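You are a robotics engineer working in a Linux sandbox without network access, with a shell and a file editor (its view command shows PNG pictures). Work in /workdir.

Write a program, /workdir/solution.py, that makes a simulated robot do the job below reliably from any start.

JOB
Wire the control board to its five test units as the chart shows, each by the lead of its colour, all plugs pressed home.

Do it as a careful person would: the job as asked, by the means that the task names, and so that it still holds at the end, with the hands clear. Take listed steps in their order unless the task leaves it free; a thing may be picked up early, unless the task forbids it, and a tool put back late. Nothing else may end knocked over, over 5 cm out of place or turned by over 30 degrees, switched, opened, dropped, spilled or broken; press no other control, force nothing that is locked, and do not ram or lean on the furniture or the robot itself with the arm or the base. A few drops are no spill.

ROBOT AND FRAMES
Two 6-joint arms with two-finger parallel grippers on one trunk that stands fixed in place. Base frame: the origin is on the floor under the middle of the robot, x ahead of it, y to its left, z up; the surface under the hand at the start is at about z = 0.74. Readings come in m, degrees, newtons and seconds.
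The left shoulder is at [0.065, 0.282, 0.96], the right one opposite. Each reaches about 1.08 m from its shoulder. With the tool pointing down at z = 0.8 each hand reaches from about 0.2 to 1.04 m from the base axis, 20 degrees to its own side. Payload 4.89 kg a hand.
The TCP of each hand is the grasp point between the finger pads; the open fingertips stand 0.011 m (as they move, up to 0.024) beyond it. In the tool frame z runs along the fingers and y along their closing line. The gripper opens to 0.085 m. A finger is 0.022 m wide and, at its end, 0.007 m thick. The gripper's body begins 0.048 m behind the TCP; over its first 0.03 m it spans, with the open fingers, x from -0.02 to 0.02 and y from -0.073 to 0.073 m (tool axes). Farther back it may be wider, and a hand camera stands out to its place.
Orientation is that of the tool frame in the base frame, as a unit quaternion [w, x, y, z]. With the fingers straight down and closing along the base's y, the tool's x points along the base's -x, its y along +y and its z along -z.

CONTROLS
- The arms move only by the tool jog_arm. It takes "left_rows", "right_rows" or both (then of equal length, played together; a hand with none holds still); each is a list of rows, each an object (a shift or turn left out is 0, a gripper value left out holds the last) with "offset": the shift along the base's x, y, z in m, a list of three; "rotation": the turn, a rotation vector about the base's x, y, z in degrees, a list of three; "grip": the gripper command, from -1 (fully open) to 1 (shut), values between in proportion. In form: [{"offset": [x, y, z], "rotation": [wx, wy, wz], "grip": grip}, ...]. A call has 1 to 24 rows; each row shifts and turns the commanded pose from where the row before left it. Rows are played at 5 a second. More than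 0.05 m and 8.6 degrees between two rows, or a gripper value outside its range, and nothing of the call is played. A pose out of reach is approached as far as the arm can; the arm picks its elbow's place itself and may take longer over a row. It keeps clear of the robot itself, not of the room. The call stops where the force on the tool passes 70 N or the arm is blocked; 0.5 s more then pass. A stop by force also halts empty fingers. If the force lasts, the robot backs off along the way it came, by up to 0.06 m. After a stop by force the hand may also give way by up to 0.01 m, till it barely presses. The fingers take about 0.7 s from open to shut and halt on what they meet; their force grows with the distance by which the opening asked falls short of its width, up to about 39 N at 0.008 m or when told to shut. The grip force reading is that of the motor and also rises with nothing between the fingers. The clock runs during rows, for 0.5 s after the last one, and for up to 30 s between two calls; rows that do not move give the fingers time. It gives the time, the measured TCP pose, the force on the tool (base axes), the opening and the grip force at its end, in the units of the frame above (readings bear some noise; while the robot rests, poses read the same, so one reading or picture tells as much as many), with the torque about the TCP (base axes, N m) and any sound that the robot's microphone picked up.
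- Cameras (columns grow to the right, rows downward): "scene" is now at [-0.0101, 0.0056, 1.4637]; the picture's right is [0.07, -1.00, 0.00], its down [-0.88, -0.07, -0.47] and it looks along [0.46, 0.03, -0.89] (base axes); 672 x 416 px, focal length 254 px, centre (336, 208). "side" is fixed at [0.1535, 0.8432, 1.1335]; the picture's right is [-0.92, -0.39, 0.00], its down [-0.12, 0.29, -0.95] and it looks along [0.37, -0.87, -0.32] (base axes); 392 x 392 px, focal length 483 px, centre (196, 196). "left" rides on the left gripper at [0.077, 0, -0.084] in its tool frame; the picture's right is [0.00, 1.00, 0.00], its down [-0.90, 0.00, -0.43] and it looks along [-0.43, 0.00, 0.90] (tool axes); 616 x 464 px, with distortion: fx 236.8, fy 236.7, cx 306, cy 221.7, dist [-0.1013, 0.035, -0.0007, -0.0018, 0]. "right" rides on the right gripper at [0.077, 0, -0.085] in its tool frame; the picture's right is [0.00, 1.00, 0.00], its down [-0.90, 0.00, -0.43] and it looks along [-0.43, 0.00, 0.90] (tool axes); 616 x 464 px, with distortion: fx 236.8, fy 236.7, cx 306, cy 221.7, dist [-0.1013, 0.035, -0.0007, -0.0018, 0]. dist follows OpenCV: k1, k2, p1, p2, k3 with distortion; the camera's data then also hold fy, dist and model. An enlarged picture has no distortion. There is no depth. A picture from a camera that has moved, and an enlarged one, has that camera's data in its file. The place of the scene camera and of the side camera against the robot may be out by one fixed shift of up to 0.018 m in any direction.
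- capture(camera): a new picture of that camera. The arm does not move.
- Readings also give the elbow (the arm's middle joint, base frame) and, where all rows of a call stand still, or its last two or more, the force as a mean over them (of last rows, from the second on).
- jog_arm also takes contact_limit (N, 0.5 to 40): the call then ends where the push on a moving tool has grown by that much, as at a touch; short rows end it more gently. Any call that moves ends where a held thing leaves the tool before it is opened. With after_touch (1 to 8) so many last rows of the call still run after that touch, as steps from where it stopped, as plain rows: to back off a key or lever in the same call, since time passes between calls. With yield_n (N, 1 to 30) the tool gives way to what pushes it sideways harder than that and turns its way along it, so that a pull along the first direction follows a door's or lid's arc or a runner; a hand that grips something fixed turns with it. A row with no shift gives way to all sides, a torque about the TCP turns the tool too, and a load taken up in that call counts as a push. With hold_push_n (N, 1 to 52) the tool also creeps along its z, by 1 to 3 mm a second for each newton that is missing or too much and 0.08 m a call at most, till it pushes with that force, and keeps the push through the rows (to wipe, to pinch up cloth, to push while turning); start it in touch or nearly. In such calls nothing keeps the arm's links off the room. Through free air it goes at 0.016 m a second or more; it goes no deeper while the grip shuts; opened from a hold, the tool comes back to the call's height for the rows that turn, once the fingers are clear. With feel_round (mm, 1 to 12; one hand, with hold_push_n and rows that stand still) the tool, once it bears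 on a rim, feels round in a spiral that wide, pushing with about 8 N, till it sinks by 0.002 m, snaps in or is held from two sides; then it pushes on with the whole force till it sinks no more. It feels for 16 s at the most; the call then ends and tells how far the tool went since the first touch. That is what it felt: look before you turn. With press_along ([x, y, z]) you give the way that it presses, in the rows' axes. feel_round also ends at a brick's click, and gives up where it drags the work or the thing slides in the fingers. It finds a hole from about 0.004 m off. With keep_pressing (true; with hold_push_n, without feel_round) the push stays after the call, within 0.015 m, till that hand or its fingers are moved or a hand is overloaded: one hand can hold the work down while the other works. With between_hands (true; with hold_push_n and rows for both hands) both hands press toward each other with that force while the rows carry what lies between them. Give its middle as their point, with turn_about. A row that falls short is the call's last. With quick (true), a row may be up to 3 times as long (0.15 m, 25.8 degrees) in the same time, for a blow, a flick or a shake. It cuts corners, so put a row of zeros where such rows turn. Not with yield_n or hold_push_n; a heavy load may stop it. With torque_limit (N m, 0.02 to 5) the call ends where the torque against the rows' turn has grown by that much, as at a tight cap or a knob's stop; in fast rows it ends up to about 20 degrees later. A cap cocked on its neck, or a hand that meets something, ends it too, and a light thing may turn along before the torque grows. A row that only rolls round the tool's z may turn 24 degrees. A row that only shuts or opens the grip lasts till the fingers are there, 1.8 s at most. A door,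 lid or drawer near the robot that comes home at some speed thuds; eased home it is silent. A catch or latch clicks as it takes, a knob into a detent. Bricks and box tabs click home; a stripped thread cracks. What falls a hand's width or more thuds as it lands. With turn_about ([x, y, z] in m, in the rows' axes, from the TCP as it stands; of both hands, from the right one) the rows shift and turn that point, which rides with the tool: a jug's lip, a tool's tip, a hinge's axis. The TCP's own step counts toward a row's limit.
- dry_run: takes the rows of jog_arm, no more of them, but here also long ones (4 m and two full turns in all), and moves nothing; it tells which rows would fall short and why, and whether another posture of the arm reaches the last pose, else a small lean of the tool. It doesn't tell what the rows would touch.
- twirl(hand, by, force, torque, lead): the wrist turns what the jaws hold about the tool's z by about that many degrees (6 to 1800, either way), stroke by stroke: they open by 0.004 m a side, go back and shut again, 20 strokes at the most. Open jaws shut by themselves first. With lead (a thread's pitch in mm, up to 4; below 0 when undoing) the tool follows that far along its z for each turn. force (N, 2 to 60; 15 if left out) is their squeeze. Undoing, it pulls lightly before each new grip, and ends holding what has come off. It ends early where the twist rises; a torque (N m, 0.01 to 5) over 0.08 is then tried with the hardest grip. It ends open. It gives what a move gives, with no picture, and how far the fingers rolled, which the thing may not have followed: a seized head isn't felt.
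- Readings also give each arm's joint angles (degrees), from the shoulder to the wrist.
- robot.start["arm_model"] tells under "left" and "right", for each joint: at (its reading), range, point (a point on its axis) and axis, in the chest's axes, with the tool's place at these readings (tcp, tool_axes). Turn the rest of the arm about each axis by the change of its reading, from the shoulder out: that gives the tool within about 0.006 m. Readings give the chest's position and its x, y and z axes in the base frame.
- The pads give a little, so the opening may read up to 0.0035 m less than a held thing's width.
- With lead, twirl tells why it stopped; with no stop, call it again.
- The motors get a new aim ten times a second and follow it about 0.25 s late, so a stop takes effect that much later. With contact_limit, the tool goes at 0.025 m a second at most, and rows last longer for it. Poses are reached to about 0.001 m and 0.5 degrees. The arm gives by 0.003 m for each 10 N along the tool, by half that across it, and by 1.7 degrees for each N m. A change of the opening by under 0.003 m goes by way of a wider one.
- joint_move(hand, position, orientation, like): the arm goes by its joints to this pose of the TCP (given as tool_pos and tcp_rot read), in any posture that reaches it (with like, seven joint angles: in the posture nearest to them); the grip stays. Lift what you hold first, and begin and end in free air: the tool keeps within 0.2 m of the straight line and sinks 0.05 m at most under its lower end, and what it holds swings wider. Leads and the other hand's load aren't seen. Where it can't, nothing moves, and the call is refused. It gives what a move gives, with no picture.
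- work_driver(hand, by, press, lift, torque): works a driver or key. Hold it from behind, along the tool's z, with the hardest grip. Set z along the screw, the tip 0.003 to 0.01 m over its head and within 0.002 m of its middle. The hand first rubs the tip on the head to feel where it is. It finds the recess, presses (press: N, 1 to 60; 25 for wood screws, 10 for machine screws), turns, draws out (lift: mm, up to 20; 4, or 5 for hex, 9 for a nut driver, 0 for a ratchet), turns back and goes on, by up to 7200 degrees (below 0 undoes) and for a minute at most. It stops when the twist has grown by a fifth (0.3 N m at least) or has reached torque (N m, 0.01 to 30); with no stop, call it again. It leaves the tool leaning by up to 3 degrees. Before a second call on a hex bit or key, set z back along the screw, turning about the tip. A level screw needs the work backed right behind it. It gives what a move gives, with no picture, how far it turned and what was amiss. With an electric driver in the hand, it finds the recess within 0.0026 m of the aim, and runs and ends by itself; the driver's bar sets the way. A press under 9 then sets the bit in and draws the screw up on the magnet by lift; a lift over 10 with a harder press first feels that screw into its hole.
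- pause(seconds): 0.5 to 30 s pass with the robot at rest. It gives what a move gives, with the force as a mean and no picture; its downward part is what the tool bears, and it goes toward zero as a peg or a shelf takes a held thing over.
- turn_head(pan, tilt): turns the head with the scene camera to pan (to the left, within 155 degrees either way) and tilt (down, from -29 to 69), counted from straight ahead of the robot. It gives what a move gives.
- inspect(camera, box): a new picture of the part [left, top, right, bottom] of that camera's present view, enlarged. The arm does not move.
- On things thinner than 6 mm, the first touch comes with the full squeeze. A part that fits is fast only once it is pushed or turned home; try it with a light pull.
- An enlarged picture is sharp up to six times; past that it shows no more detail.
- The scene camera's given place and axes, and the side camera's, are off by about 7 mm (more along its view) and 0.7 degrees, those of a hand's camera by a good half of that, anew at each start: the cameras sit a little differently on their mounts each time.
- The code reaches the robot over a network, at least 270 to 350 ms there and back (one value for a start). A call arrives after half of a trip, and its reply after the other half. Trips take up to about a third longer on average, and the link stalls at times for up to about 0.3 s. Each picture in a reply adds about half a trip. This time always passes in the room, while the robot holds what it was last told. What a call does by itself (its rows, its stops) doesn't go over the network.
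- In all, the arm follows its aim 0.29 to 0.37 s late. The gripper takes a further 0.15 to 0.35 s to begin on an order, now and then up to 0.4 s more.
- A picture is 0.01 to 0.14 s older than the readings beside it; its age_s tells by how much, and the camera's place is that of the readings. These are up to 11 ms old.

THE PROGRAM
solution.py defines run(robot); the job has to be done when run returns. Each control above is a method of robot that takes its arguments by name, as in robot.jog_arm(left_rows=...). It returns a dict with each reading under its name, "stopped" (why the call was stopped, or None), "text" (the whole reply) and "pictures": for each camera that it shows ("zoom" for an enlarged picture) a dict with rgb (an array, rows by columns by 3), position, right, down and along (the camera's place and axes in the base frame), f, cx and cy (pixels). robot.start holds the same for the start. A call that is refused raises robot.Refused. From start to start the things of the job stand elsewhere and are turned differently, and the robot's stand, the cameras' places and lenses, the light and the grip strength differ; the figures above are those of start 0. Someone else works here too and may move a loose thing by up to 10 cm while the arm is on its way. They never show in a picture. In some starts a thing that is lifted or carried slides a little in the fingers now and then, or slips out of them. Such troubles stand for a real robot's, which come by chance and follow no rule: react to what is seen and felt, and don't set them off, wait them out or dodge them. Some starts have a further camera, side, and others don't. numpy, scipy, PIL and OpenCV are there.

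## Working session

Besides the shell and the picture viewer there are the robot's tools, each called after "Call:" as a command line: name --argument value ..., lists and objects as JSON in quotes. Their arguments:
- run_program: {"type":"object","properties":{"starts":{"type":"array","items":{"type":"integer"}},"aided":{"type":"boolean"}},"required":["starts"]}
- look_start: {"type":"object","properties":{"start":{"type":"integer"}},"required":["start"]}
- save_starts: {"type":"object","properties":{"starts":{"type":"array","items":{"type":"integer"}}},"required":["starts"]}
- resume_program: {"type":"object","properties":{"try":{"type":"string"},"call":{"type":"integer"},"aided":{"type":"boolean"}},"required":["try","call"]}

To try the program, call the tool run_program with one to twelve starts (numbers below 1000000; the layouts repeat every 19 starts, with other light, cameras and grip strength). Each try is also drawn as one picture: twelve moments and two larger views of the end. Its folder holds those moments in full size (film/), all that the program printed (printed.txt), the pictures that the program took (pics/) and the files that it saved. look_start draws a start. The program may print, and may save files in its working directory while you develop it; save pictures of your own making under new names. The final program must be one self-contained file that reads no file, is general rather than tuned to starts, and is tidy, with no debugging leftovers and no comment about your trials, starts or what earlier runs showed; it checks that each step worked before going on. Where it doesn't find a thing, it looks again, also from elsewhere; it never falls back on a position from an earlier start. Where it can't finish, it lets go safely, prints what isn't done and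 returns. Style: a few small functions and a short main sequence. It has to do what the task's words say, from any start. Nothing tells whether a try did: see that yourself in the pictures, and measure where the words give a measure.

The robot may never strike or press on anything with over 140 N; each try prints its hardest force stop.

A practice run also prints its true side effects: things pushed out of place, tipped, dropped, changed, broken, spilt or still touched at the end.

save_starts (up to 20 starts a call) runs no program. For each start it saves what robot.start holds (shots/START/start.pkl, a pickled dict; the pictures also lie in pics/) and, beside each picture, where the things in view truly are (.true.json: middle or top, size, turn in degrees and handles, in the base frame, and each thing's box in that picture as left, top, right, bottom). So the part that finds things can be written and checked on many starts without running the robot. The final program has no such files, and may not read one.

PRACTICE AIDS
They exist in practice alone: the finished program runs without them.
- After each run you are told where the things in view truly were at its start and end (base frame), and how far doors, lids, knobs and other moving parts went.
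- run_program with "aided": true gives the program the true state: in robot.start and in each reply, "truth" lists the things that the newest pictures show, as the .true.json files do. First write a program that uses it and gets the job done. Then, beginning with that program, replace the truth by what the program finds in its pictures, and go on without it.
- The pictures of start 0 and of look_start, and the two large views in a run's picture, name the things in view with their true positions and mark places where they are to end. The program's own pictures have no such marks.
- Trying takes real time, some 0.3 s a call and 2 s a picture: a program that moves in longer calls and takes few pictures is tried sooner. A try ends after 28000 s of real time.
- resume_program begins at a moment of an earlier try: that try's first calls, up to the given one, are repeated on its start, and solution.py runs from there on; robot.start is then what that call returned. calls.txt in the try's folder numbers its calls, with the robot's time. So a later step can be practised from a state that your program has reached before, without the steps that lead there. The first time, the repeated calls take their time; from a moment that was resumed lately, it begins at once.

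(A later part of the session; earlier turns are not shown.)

View /workdir/v/s.png

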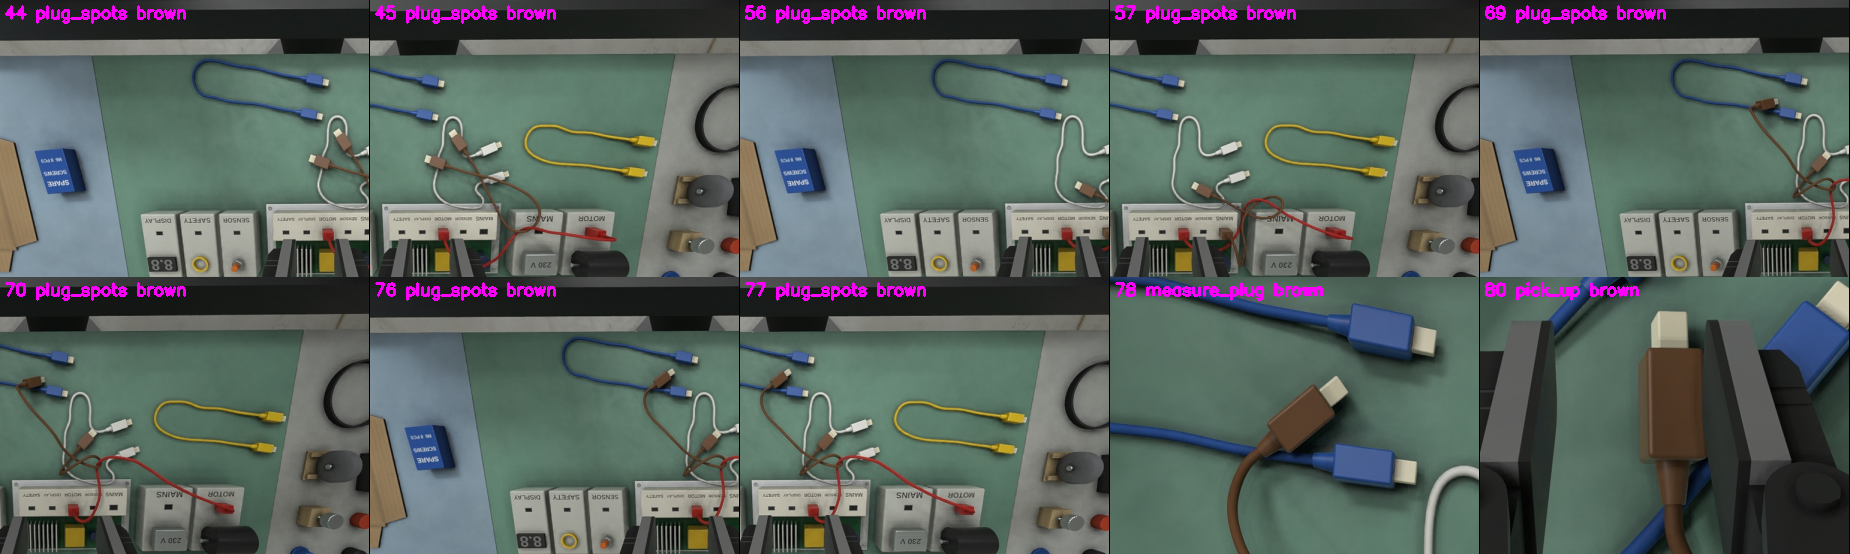

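```bash
cd /workdir; ls; ls src; wc -l src/*.py; cat build.sh; cat src/a_base.py
```

```text
__pycache__
build.sh
cal0.pkl
chk.py
chk2.py
d.sh
dv.py
ev.py
exp.py
exp1.py
held.pkl
held13.pkl
hist.py
ik.py
keep_dev.py
lib0.py
meas.py
mkheld.py
mont.py
off.py
pics
plan.py
runs
seat.py
seated19.pkl
sheet.py
shots
solution.py
src
src_v1
src_v2
src_v3
src_v4
start0
t1.py
t10.py
t11.py
t12.py
t13.py
t14.py
t15.py
t16.py
t17.py
t18.py
t19.py
t2.py
t20.py
t21.py
t22.py
t23.py
t24.py
t25.py
t26.py
t27.py
t28.py
t29.py
t3.py
t30.py
t31.py
t4.py
t5.py
t6.py
t7.py
t8.py
t9.py
tr.py
tri.py
v
a_base.py
b2_plug.py
b_survey.py
c_hand.py
d_plan.py
dev.py
e_work.py
probe.py
proto.py
reach.py
  113 src/a_base.py
  213 src/b2_plug.py
  142 src/b_survey.py
  183 src/c_hand.py
  156 src/d_plan.py
   88 src/dev.py
  322 src/e_work.py
   25 src/probe.py
   92 src/proto.py
   31 src/reach.py
 1365 total
#!/bin/sh
cd /workdir/src
cat a_base.py b_survey.py b2_plug.py c_hand.py d_plan.py e_work.py $1 > ../solution.py
python3 -m py_compile ../solution.py && wc -l ../solution.py
"""Wire the control board to its five test units as the chart shows."""
from contextlib import suppress
from itertools import product

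import cv2
import numpy as np
from scipy.linalg import block_diag
from scipy.optimize import least_squares, linear_sum_assignment
from scipy.spatial.transform import Rotation

X, Y, Z = np.eye(3)
TABLE_Z = 0.74            # rough height of the bench; the survey measures it
SOCKET_HEIGHT = 0.037     # socket mouths above the bench
BENCH_DEPTH = 0.262       # how far the bench reaches in front of the sockets
LABEL_BEFORE = 0.024      # a socket's name is printed this far in front of it
TINTS = {"brown": (0.5, 0.33, 0.22), "red": (0.8, 0.18, 0.16), "yellow": (0.95, 0.8, 0.2),
         "white": (1.0, 1.0, 1.0), "blue": (0.16, 0.32, 0.7)}
ORDER = ("red", "brown", "white", "yellow", "blue")     # in which the leads are connected
# Hue, its tolerance, least and most saturation, least brightness; after white balance.
HUES = {"brown": (26, 15, 0.24, 0.72, 0.1), "red": (358, 12, 0.42, 1.1, 0.1), "yellow": (52, 13, 0.42, 1.1, 0.25),
        "white": (0, 190, -1, 0.15, 0.5), "blue": (218, 16, 0.42, 1.1, 0.15), "blade": (50, 190, -1, 0.17, 0.5)}
# Half sizes of a plug's body and blade: along it, across its wide side, across its thin side.
LARGE = np.array([[0.0117, 0.0078, 0.00633], [0.0044, 0.0056, 0.0035]])
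SMALL = np.array([[0.0117, 0.00633, 0.00633], [0.0044, 0.0042, 0.00215]])
SIZES = {"brown": LARGE, "red": LARGE, "yellow": SMALL, "white": SMALL, "blue": SMALL}
ROUND = 0.002             # radius of the body's edges
SHOULDER = np.array([0.065, 0.282, 0.96])     # of the left arm, as is PARKING
PARKING = np.array([0.45, 0.33, 1.38])
WIDEST = 0.085            # the gripper's full opening
FINGER_END = 0.0235       # how far the nearly shut fingers reach beyond the TCP
# The hand's cross-sections: distance behind the finger ends, half width, reach beyond the pad, room to keep.
SECTIONS = np.array([[0, 0.011, 0.007, 0.0009], [0.009, 0.011, 0.0105, 0.0012], [0.032, 0.011, 0.012, 0.002],
                     [0.042, 0.014, 0.032, 0.003], [0.075, 0.02, 0.046, 0.006], [0.105, 0.036, 0.056, 0.01],
                     [0.135, 0.045, 0.04, 0.015], [0.32, 0.06, 0.05, 0.02]])
# Corners of what stands about a socket, from the middle of its mouth.
HOUSING = np.array([[-0.039, -0.036, -0.05], [0.09, 0.036, 0]])
BOARD = np.array([[-0.056, -0.038, -0.05], [0.09, 0.038, -0.028]])
MACHINE = np.array([[0.041, -0.028, -0.05], [0.09, 0.028, 0.038]])       # on the units with large sockets
READOUT = np.array([[0.038, -0.024, -0.05], [0.064, 0.024, 0.006]])      # on the others, one of these two
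PROBE = np.array([[0.041, -0.008, -0.05], [0.058, 0.008, 0.022]])
SEATED = np.array([[-0.0065, -0.008, 0], [0.0065, 0.008, 0.036]])
PROUD = 0.0007            # a plug that seems to stand out by more than this is pressed again
RANDOM = np.random.default_rng(0)


class Trouble(Exception):
    """A step did not work."""


def unit(v):
    return v / np.linalg.norm(v)


def turn(axis, degrees):
    return Rotation.from_rotvec(np.asarray(axis, float) * degrees, degrees=True).as_matrix()


def tool_axes(yaw, lean, roll=0):
    """Tool pointing down, its fingers swung aside by roll and ahead by lean, then turned by yaw."""
    return turn(Z, yaw) @ turn(Y, -lean) @ turn(X, roll) @ np.diag([-1.0, 1.0, -1.0])


class View:
    """An undistorted picture with the place of its camera."""

    def __init__(self, picture, white=1.0):
        self.rgb = np.float32(picture["rgb"] / white)
        self.f = picture["f"]
        self.centre = np.array([picture["cx"], picture["cy"]]) - 0.5
        self.place = np.array(picture["position"], float)
        self.axes = np.array([picture[k] for k in ("right", "down", "along")], float).T
        self.given = self.place, self.axes

    def correct(self, error):
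        """Apply a mounting error: shift and turn in the camera's axes, shift in the base's."""
        place, axes = self.given
        self.place = place + axes @ error[:3] + error[6:]
        self.axes = axes @ Rotation.from_rotvec(error[3:6]).as_matrix()
        return self

    def pixel(self, points):
        local = (points - self.place) @ self.axes
        return self.centre + self.f * local[..., :2] / np.maximum(local[..., 2:], 1e-3)

    def point(self, pixel, height):
        ray = self.axes @ np.append((np.asarray(pixel) - self.centre) / self.f, 1)
        return self.place + ray * (height - self.place[2]) / ray[2]

    def sees(self, points, margin=0):
        pixel = self.pixel(points)
        return ((pixel >= margin) & (pixel <= np.array(self.rgb.shape[1::-1]) - 1 - margin)).all(-1)

    def sample(self, points, image=None):
        """The picture's values at a two-dimensional array of points in the room."""
        pixel = self.pixel(points).astype(np.float32)
        image = self.rgb if image is None else image
        return cv2.remap(image, pixel, None, cv2.INTER_LINEAR, borderMode=cv2.BORDER_REPLICATE)


def plan_grid(centre, half_x, half_y, step):
    """Points of a level rectangle, laid out as the robot would read it."""
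    rows, columns = round(half_x / step), round(half_y / step)
    down, right = np.mgrid[-rows:rows + 1, -columns:columns + 1]
    return centre - step * (down[..., None] * X + right[..., None] * Y)


def ink(rgb, size):
    """How much darker each pixel is than the surface around it, from 0 to 1."""
    grey = cv2.GaussianBlur(rgb.mean(2), (0, 0), 0.6)
    paper = cv2.morphologyEx(grey, cv2.MORPH_CLOSE, np.ones((size, size), np.uint8))
    return 1 - (grey + 1) / (paper + 1)
```

```bash
cd /workdir; cat src/b_survey.py
```

```text
# ---------------------------------------------------------------- chart, sockets and labels

def word_shape(rgb):
    """A printed word, cut to its bounds and scaled so that two prints can be compared."""
    dark = ink(rgb, 15)
    count, parts, stats, _ = cv2.connectedComponentsWithStats(np.uint8(dark > 0.5 * dark.max()))
    letters = [i for i in range(1, count) if 0.6 * stats[1:, 3].max() < stats[i, 3] and stats[i, 2] > 1]
    if not letters:
        raise Trouble("a name could not be read")
    left, top, width, height = cv2.boundingRect(np.uint8(np.isin(parts, letters)))
    shape = cv2.resize(dark[top:top + height, left:left + width], (72, 14), interpolation=cv2.INTER_AREA)
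    shape = cv2.GaussianBlur(shape, (0, 0), 1.0)
    return unit((shape - shape.mean()).ravel())


def chart_boxes(rgb):
    """Corners of the outlined name boxes, clockwise from the top left."""
    for level in (0.12, 0.08, 0.16, 0.05):
        outlines, _ = cv2.findContours(np.uint8(ink(rgb, 21) < level), cv2.RETR_LIST, cv2.CHAIN_APPROX_NONE)
        boxes = []
        for outline in outlines:
            hull = cv2.convexHull(outline)
            corners = cv2.approxPolyDP(hull, 0.03 * cv2.arcLength(hull, True), True)[:, 0]
            short, long = sorted(cv2.minAreaRect(hull)[1])
            if len(corners) == 4 and short > 14 and 2.2 < long / short < 4 \
                    and cv2.contourArea(outline) > 0.7 * short * long:
                offsets = (corners - corners.mean(0)) / [3, 1]
                boxes.append(np.float32(corners[np.argsort(np.arctan2(*offsets.T[::-1]))]))
        if len(boxes) >= 10:
            size = np.median([cv2.contourArea(box) for box in boxes])
            boxes = [box for box in boxes if 0.6 < cv2.contourArea(box) / size < 1.6]
        if len(boxes) == 10:
            return boxes
    raise Trouble("the chart's boxes were not found")


def straightened(rgb, corners):
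    frame = np.float32([[-2, -3], [122, -3], [122, 43], [-2, 43]])
    return cv2.warpPerspective(rgb, cv2.getPerspectiveTransform(np.float32(corners), frame), (120, 40))


def read_chart(rgb):
    """The chart's lines as {colour: (shape of the port's name, shape of the unit's name)}."""
    boxes = sorted(chart_boxes(rgb), key=lambda box: box[:, 0].mean())
    ports, units = (sorted(side, key=lambda box: box[:, 1].mean()) for side in (boxes[:5], boxes[5:]))
    names, misfits = [], []
    for port, device in zip(ports, units):
        names.append([word_shape(straightened(rgb, box)) for box in (port, device)])
        paper = np.percentile(straightened(rgb, port), 75, axis=(0, 1))
        between = straightened(rgb, [port[1], device[0], device[3], port[2]]) / paper
        lines = cv2.blur(np.float32(np.percentile(between, 75, axis=1)), (1, 5))
        bar = lines[lines.sum(1).argmin()]
        misfits.append([np.linalg.norm(bar - tint) for tint in TINTS.values()])
    _, colours = linear_sum_assignment(misfits)
    return {list(TINTS)[colour]: pair for colour, pair in zip(colours, names)}


def socket_marks(view, height):
    """Middles of the small dark rectangles on light faces that lie at this height."""
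    step = 0.0005
    grid = plan_grid(view.point(np.array(view.rgb.shape[1::-1]) / 2, height), 0.2, 0.4, step)
    plan = view.sample(grid)
    dark = ink(plan, 25)
    outlines, _ = cv2.findContours(np.uint8(dark > 0.17), cv2.RETR_LIST, cv2.CHAIN_APPROX_NONE)
    marks = []
    for outline in outlines:
        left, top, width, depth = cv2.boundingRect(outline)
        if not (17 <= width <= 34 and 9 <= depth <= 24 and 1.15 < width / depth < 2.2
                and cv2.contourArea(outline) > 0.72 * (width - 1) * (depth - 1) and min(left, top) > 8):
            continue
        around = np.s_[top - 8:top + depth + 8, left - 8:left + width + 8]
        rim = np.ones(dark[around].shape, bool)
        rim[4:-4, 4:-4] = False
        face = np.median(plan[around][rim], 0)
        if dark[around][rim].mean() < 0.06 and face.min() > 0.75 * face.max() and view.sees(grid[around]).all():
            weight = np.clip(dark[around] * 6 - 0.6, 0, 1) * ~rim
            marks.append(np.tensordot(weight, grid[around], 2) / weight.sum())
    return marks


def in_one_row(marks):
    """The most marks that stand on one line across the bench, from right to left."""
    marks = np.reshape(sorted(marks, key=lambda mark: mark[1]), (-1, 3))
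    best = marks[:0]
    for i, first in enumerate(marks):
        for last in marks[i + 1:]:
            along = unit(last - first)
            row = marks[np.abs((marks - first) @ np.cross(Z, along)) < 0.004]
            if along[1] > 0.95 and len(row) > len(best):
                best = row
    return best


def adjust(views, sockets, offset):
    """Sockets and the hand camera's mounting error that agree best with all the views."""
    sightings = []
    for view in views:
        for mark in socket_marks(view, sockets[:, 2].mean()):
            gaps = np.linalg.norm(sockets - mark, axis=1)
            if gaps.min() < 0.014:
                sightings.append((view, gaps.argmin(), view.pixel(mark)))
    if np.bincount([index for _, index, _ in sightings], minlength=len(sockets)).min() < 1:
        raise Trouble("a socket was not seen from near")

    def misfit(values):
        error, places = np.r_[values[:6], offset], values[6:].reshape(-1, 3)
        pixels = [view.correct(error).pixel(places[index]) - seen for view, index, seen in sightings]
        level = places[:, 2] - places[:, 2].mean()
        return np.r_[np.ravel(pixels), level / 0.001, values[:3] / 0.02, values[3:6] / 0.03]

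    fit = least_squares(misfit, np.r_[np.zeros(6), sockets.ravel()], loss="soft_l1", f_scale=0.4, x_scale=0.001)
    if np.median(np.abs(fit.fun)) > 0.6:
        raise Trouble("the views of the sockets disagree")
    return fit.x[6:].reshape(-1, 3), np.r_[fit.x[:6], offset]


def label_shape(views, socket, half_width):
    """The word printed before a socket, from the view that shows it largest."""
    grid = plan_grid(socket - LABEL_BEFORE * X, 0.0075, half_width, 0.0003)
    showing = [view for view in views if view.sees(grid).all()]
    if not showing:
        raise Trouble("a label was not seen")
    view = max(showing, key=lambda v: cv2.contourArea(np.float32(v.pixel(grid[[0, 0, -1, -1], [0, -1, -1, 0]]))))
    return word_shape(view.sample(grid))


def assign_sockets(chart, sockets, views):
    """{colour: (board port, unit socket)}; the board's ports are the five closest together."""
    first = np.argmin(sockets[4:, 1] - sockets[:-4, 1])
    on_board = np.isin(np.arange(10), np.arange(first, first + 5))
    sides = []
    for side, group in enumerate((sockets[on_board], sockets[~on_board])):
        half_width = min(np.diff(group[:, 1]).min() / 2, 0.024)
        labels = [label_shape(views, socket, half_width) for socket in group]
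        likeness = np.array([[words[side] @ label for label in labels] for words in chart.values()])
        rows, columns = linear_sum_assignment(-likeness)
        if (likeness.argmax(1) != columns).sum() > 1 or likeness[rows, columns].mean() < 0.6:
            raise Trouble("the labels do not match the chart")
        sides.append(group[columns])
    return dict(zip(chart, zip(*sides)))
```

```bash
cd /workdir; cat src/b2_plug.py src/c_hand.py
```

```text
# ---------------------------------------------------------------- seeing plugs

class Plug:
    """A plug's pose: the middle of its body; axes toward the tip, across its wide and its thin side."""

    def __init__(self, colour, centre, axes, quality=0.0):
        self.colour, self.centre, self.axes, self.quality = colour, centre, axes, quality
        self.body, self.blade = SIZES[colour]

    @property
    def tip(self):
        return self.centre + (self.body[0] + 2 * self.blade[0]) * self.axes[:, 0]

    def carried(self, place, axes):
        """This pose, given in a frame with that place and those axes, in the frame outside."""
        return Plug(self.colour, place + axes @ self.centre, axes @ self.axes, self.quality)

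    def seen_from(self, place, axes):
        return self.carried(-axes.T @ place, axes.T)

    def width(self, direction):
        return 2 * np.abs(direction @ self.axes) @ self.body

    def squared(self, direction):
        """This pose, turned a little so that one of its side faces looks along the direction."""
        face = self.axes[:, 1 + np.abs(direction @ self.axes[:, 1:]).argmax()]
        change = Rotation.align_vectors([direction * np.sign(direction @ face)], [face])[0].as_matrix()
        return Plug(self.colour, self.centre.copy(), change @ self.axes, self.quality)


def colour_map(view, colour):
    """How well each pixel fits a colour, from 0 to 1."""
    hue, tolerance, palest, deepest, darkest = HUES[colour]
    h, s, v = cv2.split(cv2.cvtColor(cv2.GaussianBlur(view.rgb, (0, 0), 0.8), cv2.COLOR_RGB2HSV))
    margins = [(tolerance - np.abs((h - hue + 180) % 360 - 180)) / 6, (s - palest) / 0.08,
               (deepest - s) / 0.08, (v - darkest) / (0.4 * darkest)]
    return np.clip(np.min(margins, 0) + 0.5, 0, 1)


def slopes(image, blur):
    image = cv2.GaussianBlur(image, (0, 0), blur)
    return [cv2.Sobel(image, cv2.CV_32F, dx, 1 - dx, scale=1 / 8) for dx in (1, 0)]


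def edge_map(view):
    """Thin edges, each with its strength along twice its angle."""
    dx, dy = slopes(np.log(view.rgb + 0.06), 1.2)
    thin = cv2.Canny(np.int16(dx * 4000), np.int16(dy * 4000), 16, 32, L2gradient=True) > 0
    power = (dx * dx + dy * dy).sum(2) + 1e-9
    weight = thin / (power + 0.025 * np.sqrt(power))
    return np.dstack([(dx * dx - dy * dy).sum(2) * weight, (2 * dx * dy).sum(2) * weight])


def box_edges(half):
    """Points on a box's edges, with each edge's direction, its two faces' normals and the length stood for."""
    samples = []
    for axis in range(3):
        along, first, second = np.roll(np.eye(3), -axis, 0)
        count = max(2, round(half[axis] / 0.0015))
        for a, b in ((1, 1), (1, -1), (-1, 1), (-1, -1)):
            for share in (np.arange(count) + 0.5) * 2 / count - 1:
                point = (share * along + a * first + b * second) * half
                samples.append([point, along, a * first, b * second, np.full(3, 2000 * half[axis] / count)])
    return np.array(samples).transpose(1, 0, 2)


def behind_box(points, eye, half):
    ray = eye - points + 1e-9
    near, far = (-half - points) / ray, (half - points) / ray
    return np.maximum(np.minimum(near, far).max(-1), 0) < np.maximum(near, far).min(-1)


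class PlugMatcher:
    """Scores poses of a plug by how its outline, edges and colours meet those in some views."""

    def __init__(self, colour, views, centre, seated=False):
        self.colour, self.views, self.seated = colour, views, seated
        body, blade = SIZES[colour]
        self.parts = [(np.zeros(3), body, ROUND, box_edges(body - ROUND)),
                      ((body[0] + blade[0]) * X, blade, 0.0004, box_edges(blade - 0.0004))]
        self.spine = np.outer([-0.024, -0.02, -0.016, -0.007, 0, 0.007, 0.016, 0.019], X)
        self.scales = [view.f / ((centre - view.place) @ view.axes[:, 2]) for view in views]
        self.maps = [(edge_map(view), colour_map(view, colour), colour_map(view, "blade")) for view in views]
        self.fields = {}

    def blurred(self, blur):
        if blur not in self.fields:
            self.fields[blur] = []
            for scale, (edges, *colours) in zip(self.scales, self.maps):
                size = max(blur * scale, 1.0)
                near_edges = cv2.GaussianBlur(edges, (0, 0), size)
                parts = [np.dstack([near_edges, *slopes(colour, size)]) * size * 2.5 for colour in colours]
                self.fields[blur].append((parts, cv2.GaussianBlur(np.dstack(colours), (0, 0), size)))
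        return self.fields[blur]

    def outline(self, part, eye):
        """Edge points of a part as seen from the eye, their outward normals, weights and which are its rim."""
        middle, _, radius, (points, along, first, second, length) = self.parts[part]
        sight = eye - middle - points
        sight /= np.linalg.norm(sight, axis=-1, keepdims=True)
        away, toward = np.sort([(sight * first).sum(-1), (sight * second).sum(-1)], 0)
        rim = away < 0
        normal = np.cross(along, sight)
        foreshortening = np.linalg.norm(normal, axis=-1, keepdims=True) + 1e-9
        normal *= np.sign((normal * (first + second)).sum(-1, keepdims=True)) / foreshortening
        points = middle + points + radius * np.where(rim[..., None], normal, (first + second) * 0.707)
        other, half = self.parts[1 - part][:2]
        shown = np.where(rim, toward > 0, np.clip(away / 0.2 - 0.5, 0, 1))
        shown *= ~behind_box(points - other, eye - other, half - 0.0003)
        if part:  # the blade's root counts only where it stands clear of the body's front edge
            shown *= np.where((first + second)[:, 0] < 0, np.clip(sight[..., 0] / 0.12 - 0.7, 0, 1), 1)
        return points, normal, shown * length[:, 0] * foreshortening[..., 0], rim

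    def score(self, centres, axes, blur):
        total, to_room = 0, axes.transpose(0, 2, 1)
        for view, (fields, colours) in zip(self.views, self.blurred(blur)):
            eye = (view.place - centres)[:, None] @ axes
            for part, field in enumerate(fields[:1] if self.seated else fields):
                points, normal, weight, rim = self.outline(part, eye)
                right, down = ((normal @ to_room) @ view.axes[:, :2]).transpose(2, 0, 1)
                size = np.hypot(right, down) + 1e-9
                right, down = right / size, down / size
                cos2, sin2, rise_x, rise_y = view.sample(centres[:, None] + points @ to_room, field).transpose(2, 0, 1)
                edge = np.clip(cos2 * (right ** 2 - down ** 2) + sin2 * 2 * right * down, 0, 1)
                fall = -(rise_x * right + rise_y * down)
                total += (weight * np.where(rim, edge + fall - 0.3, 0.7 * edge - 0.15)).sum(1) * (1 + 0.5 * part)
            own, pale = view.sample(centres[:, None] + self.spine @ to_room, colours).transpose(2, 0, 1)
            total += 8 * (own[:, :6] - 1).sum(1) + 8 * (pale[:, 6:] - 1).sum(1) * (not self.seated)
        return total / (100 * len(self.views))

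    def refine(self, plug, blur, steps_to_pose, rounds, prior):
        """The best pose near a given one, by drawing poses ever closer about the best so far."""
        mean, spread = np.zeros(len(steps_to_pose)), np.eye(len(steps_to_pose))
        for _ in range(rounds):
            steps = np.vstack([mean, mean + RANDOM.normal(size=(63, len(mean))) @ np.linalg.cholesky(spread).T])
            shifts, turns = np.hsplit(steps @ steps_to_pose, 2)
            centres, axes = plug.centre + shifts, Rotation.from_rotvec(turns, degrees=True).as_matrix() @ plug.axes
            scores = self.score(centres, axes, blur) - (prior(centres, axes) if prior else 0)
            order = np.argsort(-scores)[:10]
            spread = 0.6 * spread + 0.04 * (steps[order] - mean).T @ (steps[order] - mean)
            mean = steps[order].mean(0)
        return Plug(self.colour, centres[order[0]], axes[order[0]], scores[order[0]])

    def best(self, guesses, shifts=(X, Y, Z), turns=(X, Y, Z), prior=None, near=False):
        """The best pose that the guesses lead to by shifts along and turns about the given axes."""
        stages = (5, 0.0015, 0.002, 18, 7), (3, 0.0006, 0.001, 9, 12), (1, 0.0003, 0.0005, 4, 22)
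        for keep, blur, shift, twist, rounds in stages[near:]:
            freedom = block_diag(shift * np.array(shifts), twist * np.array(turns))
            guesses = [self.refine(plug, blur, freedom, rounds, prior) for plug in guesses]
            guesses = sorted(guesses, key=lambda plug: -plug.quality)[:keep]
        return guesses[0]


def lumps(view, colour, centre, reach):
    """Places, at the centre's height, of patches of a colour that are thicker than a cord."""
    step = max(reach / 300, 0.0003)
    grid = plan_grid(centre, reach, reach, step)
    mask = (view.sample(grid, colour_map(view, colour)) > 0.5) & view.sees(grid)
    thickness = cv2.distanceTransform(np.uint8(mask), cv2.DIST_L2, 5) * step
    count, parts = cv2.connectedComponents(np.uint8(thickness > 0.0044))
    cores = [parts == i for i in range(1, count)]
    return [grid[core].mean(0) for core in cores if core.sum() * step ** 2 > 2e-5 and thickness[core].max() < 0.014]


def meeting_point(views, points):
    """The point nearest to each view's line of sight through its point, and how far it misses them."""
    rays = [unit(point - view.place) for view, point in zip(views, points)]
    across = [np.eye(3) - np.outer(ray, ray) for ray in rays]
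    point = np.linalg.solve(sum(across), sum(a @ view.place for a, view in zip(across, views)))
    return point, max(np.linalg.norm(a @ (point - view.place)) for a, view in zip(across, views))


def fit_plug(colour, views, centre):
    guesses = [Plug(colour, centre, turn(Z, yaw) @ turn(Y, 10) @ turn(X, roll))
               for yaw in range(0, 360, 45) for roll in (0, 60, 120)]
    return PlugMatcher(colour, views, centre).best(guesses)


def fit_held_plug(view, expected, closing):
    """The pose of a plug between the pads, which may have slid or swivelled from the expected one."""
    def prior(centres, frames):
        misfits = [(centres - expected.centre) @ unit(expected.centre - view.place) / 0.002,
                   np.linalg.norm(frames[:, :, 0] - expected.axes[:, 0], axis=1) / 0.12]
        return 0.12 * (1 - 1 / (1 + np.square(misfits))).sum(0)

    def slipped(slide, swivel):
        centre = expected.centre + slide * expected.axes[:, 0]
        return Plug(expected.colour, centre, turn(closing, swivel) @ expected.axes)

    matcher = PlugMatcher(expected.colour, [view], expected.centre)
    much = [slipped(*slip) for slip in product((-0.008, -0.002, 0.003, 0.009), (-30, -10, 10, 30))]
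    little = [slipped(slide, 0) for slide in (-0.006, -0.003, 0, 0.003, 0.006)]
    fits = [matcher.best(guesses, turns=[closing], prior=prior, near=guesses is little) for guesses in (much, little)]
    return max(fits, key=lambda fit: fit.quality)


def fit_again(view, plug):
    """The pose of a lying plug that may have been nudged since it was measured."""
    guesses = [Plug(plug.colour, plug.centre + shift, plug.axes) for shift in 0.005 * np.array([0 * X, X, -X, Y, -Y])]
    return PlugMatcher(plug.colour, [view], plug.centre).best(guesses, shifts=[X, Y], turns=[Z])


def fit_seated_plug(view, home):
    """The pose of a plug whose blade is in its socket, though it may lean and stand out."""
    def prior(centres, frames):
        aside = centres + 0.016 * frames[:, :, 0] - home.centre
        return 0.04 * np.square(aside[:, :2] / [0.0005, 0.001]).sum(1) + 2 * np.square(frames[:, :2, 0]).sum(1)

    guesses = [Plug(home.colour, home.centre + height * Z, home.axes) for height in (-0.001, 0, 0.002, 0.004, 0.007)]
    matcher = PlugMatcher(home.colour, [view], home.centre, seated=True)
    return matcher.best(guesses, turns=[X, Y], prior=prior, near=True)


# ---------------------------------------------------------------- the hands

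def tool_angles(axes):
    """Yaw, lean and roll of a tool frame."""
    return Rotation.from_matrix(axes @ tool_axes(0, 0).T).as_euler("ZYX", degrees=True) * [1, -1, 1]


class Hand:
    """One hand: its moves, its readings and its camera. The other hand waits overhead while it works."""

    def __init__(self, robot, name):
        self.robot, self.name = robot, name
        self.side = 1 if name == "left" else -1
        self.other, self.parked = None, False
        self.reading = robot.start
        self.camera_error, self.white = np.zeros(9), 1.0
        self.lens = robot.start["pictures"][name]
        axes = np.array([self.lens[k] for k in ("right", "down", "along")]).T
        self.mount = (self.lens["position"] - self.place) @ self.axes, self.axes.T @ axes

    @property
    def place(self):
        return np.array(self.reading[self.name + "_tool_pos"])

    @property
    def axes(self):
        return Rotation.from_quat(np.roll(self.reading[self.name + "_tcp_rot"], -1)).as_matrix()

    @property
    def gap(self):
        return self.reading[self.name + "_finger_gap"]

    @property
    def load(self):
        return np.linalg.norm(self.reading[self.name + "_force"])

    def rows(self, poses, step=0.04, twist=8.0):
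        """Rows that lead from the present pose through the given (place, axes) poses."""
        rows, place, axes = [], self.place, self.axes
        for goal, goal_axes in poses:
            first, last = tool_angles(axes), tool_angles(goal_axes)
            yaw, lean, roll = np.abs(last - first)
            count = int(max(np.linalg.norm(goal - place) / step, np.hypot(yaw + roll, lean) / twist)) + 1
            for angles in np.linspace(first, last, count + 1)[1:]:
                change = Rotation.from_matrix(tool_axes(*angles) @ axes.T).as_rotvec(degrees=True)
                rows.append({"offset": ((goal - place) / count).tolist(), "rotation": change.tolist()})
                axes = tool_axes(*angles)
            place = goal
        return rows

    def play(self, rows, **options):
        if not self.parked:
            self.other.park()
        for first in range(0, len(rows), 24):
            try:
                self.reading = self.robot.jog_arm(**{self.name + "_rows": rows[first:first + 24]}, **options)
            except self.robot.Refused as refusal:
                raise Trouble(f"a move was refused ({refusal})") from refusal
            if self.reading["stopped"]:
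                return False
        return True

    def park(self):
        if not self.parked:
            self.parked = True
            self.rise(TABLE_Z + 0.21)
            self.play(self.rows([(PARKING * [1, self.side, 1], tool_axes(0, 0))]))

    def move(self, *poses, **options):
        """Go through the poses; tells whether nothing stopped the hand."""
        self.parked = False
        return self.play(self.rows(poses) + [{}], **options)

    def go(self, *poses):
        if not self.move(*poses) or np.linalg.norm(self.place - poses[-1][0]) > 0.01:
            raise Trouble("the hand did not get through")

    def creep(self, place, axes):
        """Feel the way to a pose and take out what the joints' play leaves of an error."""
        for _ in range(3):
            if not self.move((place, axes), contact_limit=7) or np.linalg.norm(self.place - place) < 0.0009:
                break
        return np.linalg.norm(self.place - place)

    def rise(self, height):
        """Go straight up; where the arm is folded too tightly for that, turn the tool upright on the way."""
        for axes in (self.axes, tool_axes(tool_angles(self.axes)[0], 0)):
            if self.place[2] < height - 0.02:
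                self.play(self.rows([(np.r_[self.place[:2], height], axes)]) + [{}])

    def open_to(self, gap):
        self.play([{"grip": 1 - 2 * gap / WIDEST}, {}])

    def shut(self):
        self.play([{"grip": 1}, {}])

    def heard(self, sound):
        return any(sound in line for line in self.reading["text"].splitlines() if "heard" in line)

    def reaches(self, *poses):
        """Whether the arm can pass the poses, with a little to spare toward the trunk."""
        self.other.park()
        rows = self.rows([*poses, (poses[-1][0] - 0.008 * X, poses[-1][1])], 0.25, 40)
        try:
            return "would fall short" not in self.robot.dry_run(**{self.name + "_rows": rows})["text"]
        except self.robot.Refused:
            return False

    def look(self, centre, radius):
        """A picture from the hand's camera, enlarged around a point."""
        height, width = self.lens["rgb"].shape[:2]
        local = ((centre - self.place) @ self.axes - self.mount[0]) @ self.mount[1]
        lens = np.array([[self.lens["f"], 0, self.lens["cx"]], [0, self.lens["f"], self.lens["cy"]], Z])
        middle = cv2.projectPoints(local[None], np.zeros(3), np.zeros(3), lens,
                                   np.array(self.lens.get("dist", np.zeros(5)), float))[0].ravel()
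        half = np.array([4 / 3, 1]) * np.clip(self.lens["f"] * radius / max(local[2], 0.05), 39, height / 2.1)
        middle = np.clip(middle, half, [width, height] - half)
        box = np.r_[middle - half, middle + half].round().astype(int).tolist()
        picture = self.robot.inspect(camera=self.name, box=box)["pictures"]["zoom"]
        return View(picture, self.white).correct(self.camera_error)


def look_at_chart(robot):
    """Read the chart with the head's camera, from several angles if need be."""
    for pan, tilt, reach in ((0, 50, 0.4), (0, 42, 0.3), (-8, 46, 0.3), (8, 46, 0.3), (0, 40, 0.55)):
        robot.turn_head(pan=pan, tilt=tilt)
        scene = View(robot.capture(camera="scene")["pictures"]["scene"])
        corners = [[x, y + 0.012 * pan, z] for x, z in ((0.55, TABLE_Z), (0.85, 1.03)) for y in (-reach, reach)]
        pixels = np.clip(scene.pixel(np.array(corners)), 0, scene.rgb.shape[1::-1])
        box = np.r_[pixels.min(0), pixels.max(0)].astype(int).tolist()
        try:
            return read_chart(View(robot.inspect(camera="scene", box=box)["pictures"]["zoom"]).rgb)
        except Trouble:
            continue
    raise Trouble("the chart could not be read")


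def find_row(hand):
    """Rough places of the ten sockets."""
    height, marks = TABLE_Z + SOCKET_HEIGHT, []
    for x, y in ((0.47, 0.17), (0.47, 0.0), (0.47, -0.17), (0.42, -0.28), (0.51, -0.1), (0.51, 0.08), (0.42, 0.28)):
        hand.move((np.array([x, hand.side * y, 0.93]), tool_axes(0, 0)))
        for mark in socket_marks(hand.look(np.array([x - 0.01, hand.side * y, height]), 0.13), height):
            if all(np.linalg.norm(mark - other) > 0.016 for other in marks):
                marks.append(mark)
        if len(in_one_row(marks)) == 10:
            return in_one_row(marks)
    raise Trouble("the ten sockets were not found")


def measure_row(hand, row):
    """Measure the sockets and calibrate the hand's camera on them; gives them and the views taken."""
    stations = [(row[8:], 0, 0), (row[6:9], 0, 35), (row[3:8], -70, -10), (row[3:8], 0, 0), (row[3:8], 70, -10),
                (row[3:8], 0, -40), (row[:3], 0, 0), (row[1:4], 0, 35)]
    views, mounts, gaps = [], [], []
    for group, yaw, lean in stations:
        middle = group.mean(0)
        ahead = (0.012 + 0.001 * abs(lean)) * (-1 if lean > 0 else 1)
        hand.move((middle + 0.1 * Z + ahead * turn(Z, yaw) @ X, tool_axes(yaw, lean)))
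        views.append(hand.look(middle - 0.01 * X, 0.085))
        mounts.append(np.c_[views[-1].given[1], np.eye(3)])
        gaps.append(views[-1].given[0] - hand.place)
    offset = -np.linalg.lstsq(np.vstack(mounts), np.hstack(gaps), rcond=None)[0][3:]
    sockets, hand.camera_error = adjust(views, row, offset)
    hand.white *= np.median(views[6].sample(plan_grid(sockets[1] - 0.011 * X, 0.003, 0.015, 0.001)), axis=(0, 1))
    return sockets, views


def survey(left, right):
    """Read the chart, let both hands measure the sockets and tell which lead goes where."""
    for hands in ((right, left), (left, right)):
        try:
            left.park()
            right.park()
            chart = look_at_chart(left.robot)
            first, first_views = measure_row(hands[0], find_row(hands[0]))
            second, second_views = measure_row(hands[1], first)
            return assign_sockets(chart, (first + second) / 2, first_views + second_views)
        except Trouble as trouble:
            print(f"survey: {trouble}")
    raise Trouble("it is not known which lead goes where")
```

```bash
cd /workdir; cat src/d_plan.py
```

```text
# ---------------------------------------------------------------- planning grips

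def hand_points(gap):
    """Points of the hand and its camera in the tool's frame, and the room that each needs."""
    points = [(x, 0, -0.084, 0.01) for x in (0.05, 0.064, 0.077)]
    for behind in np.r_[0:0.05:0.005, 0.05:0.32:0.013]:
        half, reach, room = (np.interp(behind, SECTIONS[:, 0], column) for column in SECTIONS.T[1:])
        inner = gap / 2 if behind < 0.06 else 0
        points += [(x, side * y, FINGER_END - behind, room) for x in np.linspace(-half, half, 4)
                   for y in np.linspace(inner, gap / 2 + reach, 3) for side in (-1, 1)]
    return np.array(points)[:, :3], np.array(points)[:, 3]


def wrist_bottom(hand, place, axes):
    """Height of the underside of the joint between forearm and wrist; it sinks as the tool points outward."""
    wrist = place - 0.242 * axes[:, 2]
    outward = axes[:, 2] @ unit((wrist - SHOULDER * [1, hand.side, 1]) * [1, 1, 0])
    return wrist[2] - 0.1 * max(outward, 0) / np.hypot(outward, axes[2, 2]) - 0.092


class Bench:
    """The sockets, keyed by (colour, end), which of them hold a plug, and the room left to the hand."""

    def __init__(self, wiring):
        self.sockets = {(colour, end): socket for colour, pair in wiring.items()
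                        for end, socket in zip(("port", "unit"), pair)}
        self.filled = set()
        self.row, self.middle, self.top = np.mean(list(self.sockets.values()), 0)
        self.table = self.top - SOCKET_HEIGHT
        self.boxes = []
        for (colour, end), socket in self.sockets.items():
            fittings = [BOARD] if end == "port" else [MACHINE] if SIZES[colour] is LARGE else [READOUT, PROBE]
            self.boxes += [socket + shape for shape in (HOUSING, *fittings)]

    def seated(self, colour):
        return [(colour, end) for end in ("port", "unit") if (colour, end) in self.filled]

    def empty(self, colour):
        """A lead's empty sockets; the port first, for a unit can also be reached from the side."""
        return [(colour, end) for end in ("port", "unit") if (colour, end) not in self.filled]

    def home(self, key, flip=1):
        """A plug's pose when it is pressed home; it fits either way round."""
        return Plug(key[0], self.sockets[key] + 0.0113 * Z, np.array([-Z, flip * Y, flip * X]).T)

    def on_row(self, point):
        return any(((HOUSING[0] <= point - socket) & (point - socket <= HOUSING[1]))[:2].all()
                   for socket in self.sockets.values())

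    def room(self, hand, place, axes, gap):
        """The hand's least spare room at a pose; below zero it comes too near to something."""
        low, high = np.swapaxes(self.boxes + [self.sockets[key] + SEATED for key in self.filled], 0, 1)
        points, needed = hand_points(gap)
        points = place + points @ axes.T
        height = points[:, 2] - self.table
        to_chart = np.maximum(self.row + 0.09 + 0.5 * height - points[:, 0], height - 0.27)
        near = points[height < 0.12, None]
        to_boxes = np.full(len(points), 1.0)
        to_boxes[height < 0.12] = np.maximum(low - near, near - high).max(2).min(1)
        spare = np.min([height, to_chart, to_boxes], 0) - needed
        return min(spare.min(), wrist_bottom(hand, place, axes) - self.table)


class Grip:
    """A way to take a plug: from which face, how far off square, how steeply from behind and how deep."""

    def __init__(self, face, skew, slant, depth):
        self.face, self.skew, self.slant, self.depth = face, skew, slant, depth

    def pose(self, plug, skew=None):
        """The tool's pose: the fingers end short of the body's front, and the camera sees the blade."""
        side = plug.axes @ turn(X, self.face + (self.skew if skew is None else skew))
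        cos, sin = np.cos(np.radians(self.slant)), np.sin(np.radians(self.slant))
        place = [0.008 - FINGER_END * cos - 0.011 * sin, 0, FINGER_END * sin + 0.011 * cos - self.depth]
        return plug.centre + side @ place, side @ tool_axes(180, self.slant - 90)

    def held(self, plug):
        """The plug in the tool's frame once the pads have squared it."""
        return plug.seen_from(*self.pose(plug, 0))

    def opening(self, plug):
        return plug.width(self.pose(plug)[1][:, 1]) + 0.011

    def awkwardness(self, plug):
        tipped = self.pose(plug)[1][2, 1]
        return (self.skew / 14) ** 2 + ((self.slant - 36) / 10) ** 2 + (0.007 - self.depth) / 0.003 + 2 * tipped ** 2


def tool_pose(held, goal):
    """The tool's pose that puts a held plug at the goal."""
    axes = goal.axes @ held.axes.T
    return goal.centre - axes @ held.centre, axes


def way_in(bench, place, axes):
    """Poses on the way to a socket: where the plug is looked at over the bare bench, then ever nearer."""
    back = -unit(axes[:, 2] * [1, 1, 0])
    across = np.clip(place[1] + 0.025 * back[1], bench.middle - 0.21, bench.middle + 0.21)
    return [(np.array([bench.row - 0.13, across, bench.table + 0.145]), tool_axes(tool_angles(axes)[0], -15)),
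            (place + 0.02 * back + 0.06 * Z, axes), (place + 0.02 * back + 0.028 * Z, axes)]


def way_down(bench, place, axes):
    return [(np.r_[place[:2], bench.table + 0.2], axes), (place + 0.04 * Z, axes)]


def seating(hand, bench, held, tightest=-0.001):
    """An empty socket and a tool pose that seats the held plug, from the front or the side away from its cord."""
    for key in bench.empty(held.colour):
        poses = [tool_pose(held, bench.home(key, flip)) for flip in (1, -1)]
        for place, axes in sorted(poses, key=lambda pose: hand.side * pose[1][1, 2]):
            wraps = any(axes[1, 2] * np.sign(bench.sockets[other][1] - place[1]) < -0.2
                        for other in bench.seated(held.colour))
            if axes[0, 2] > -0.2 and axes[2, 2] < -0.5 and not wraps \
                    and bench.room(hand, place, axes, held.width(Y) + 0.007) > tightest \
                    and hand.reaches(*way_in(bench, place, axes), (place, axes)):
                return key, place, axes
    return None


def possible_grips(hand, bench, plug, slants, depths, spread):
    """Grips with room for the hand, the handiest first; spread varies the choice after a failure."""
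    grips = []
    for face, skew, slant in product((0, 90, 180, 270), range(-32, 33, 8), slants):
        axes = Grip(face, skew, slant, 0).pose(plug)[1]
        if axes[2, 2] < -0.45 and abs(axes[2, 1]) < 0.75:
            choices = (Grip(face, skew, slant, depth) for depth in depths)
            roomy = (grip for grip in choices if bench.room(hand, *grip.pose(plug), grip.opening(plug)) > 0)
            grips.append(next(roomy, None))
    return sorted(filter(None, grips), key=lambda grip: grip.awkwardness(plug) + spread * RANDOM.random())


def can_take(hand, bench, plug, grip):
    place, axes = grip.pose(plug)
    return hand.reaches(*way_down(bench, place, axes), (place, axes))


def grip_to_seat(hand, bench, plug, spread):
    """A grip with which the plug can be taken and seated; None if there is none."""
    grips = possible_grips(hand, bench, plug, (25, 31, 37, 43, 49), (0.007, 0.0052, 0.004, 0.003, 0.002), spread)
    seatable = {}
    for grip in grips[:20]:
        kind = grip.face, grip.slant
        if kind not in seatable:
            seatable[kind] = seating(hand, bench, grip.held(plug))
        if seatable[kind] and can_take(hand, bench, plug, grip):
            return grip
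    return None


def grip_to_move(hand, bench, plug, spread):
    """Any grip with which the plug can be laid elsewhere; None if there is none."""
    grips = possible_grips(hand, bench, plug, (43, 55, 70, 90), (0.0052, 0.003, 0.001, -0.001), spread)
    return next((grip for grip in grips[:20] if can_take(hand, bench, plug, grip)), None)
```

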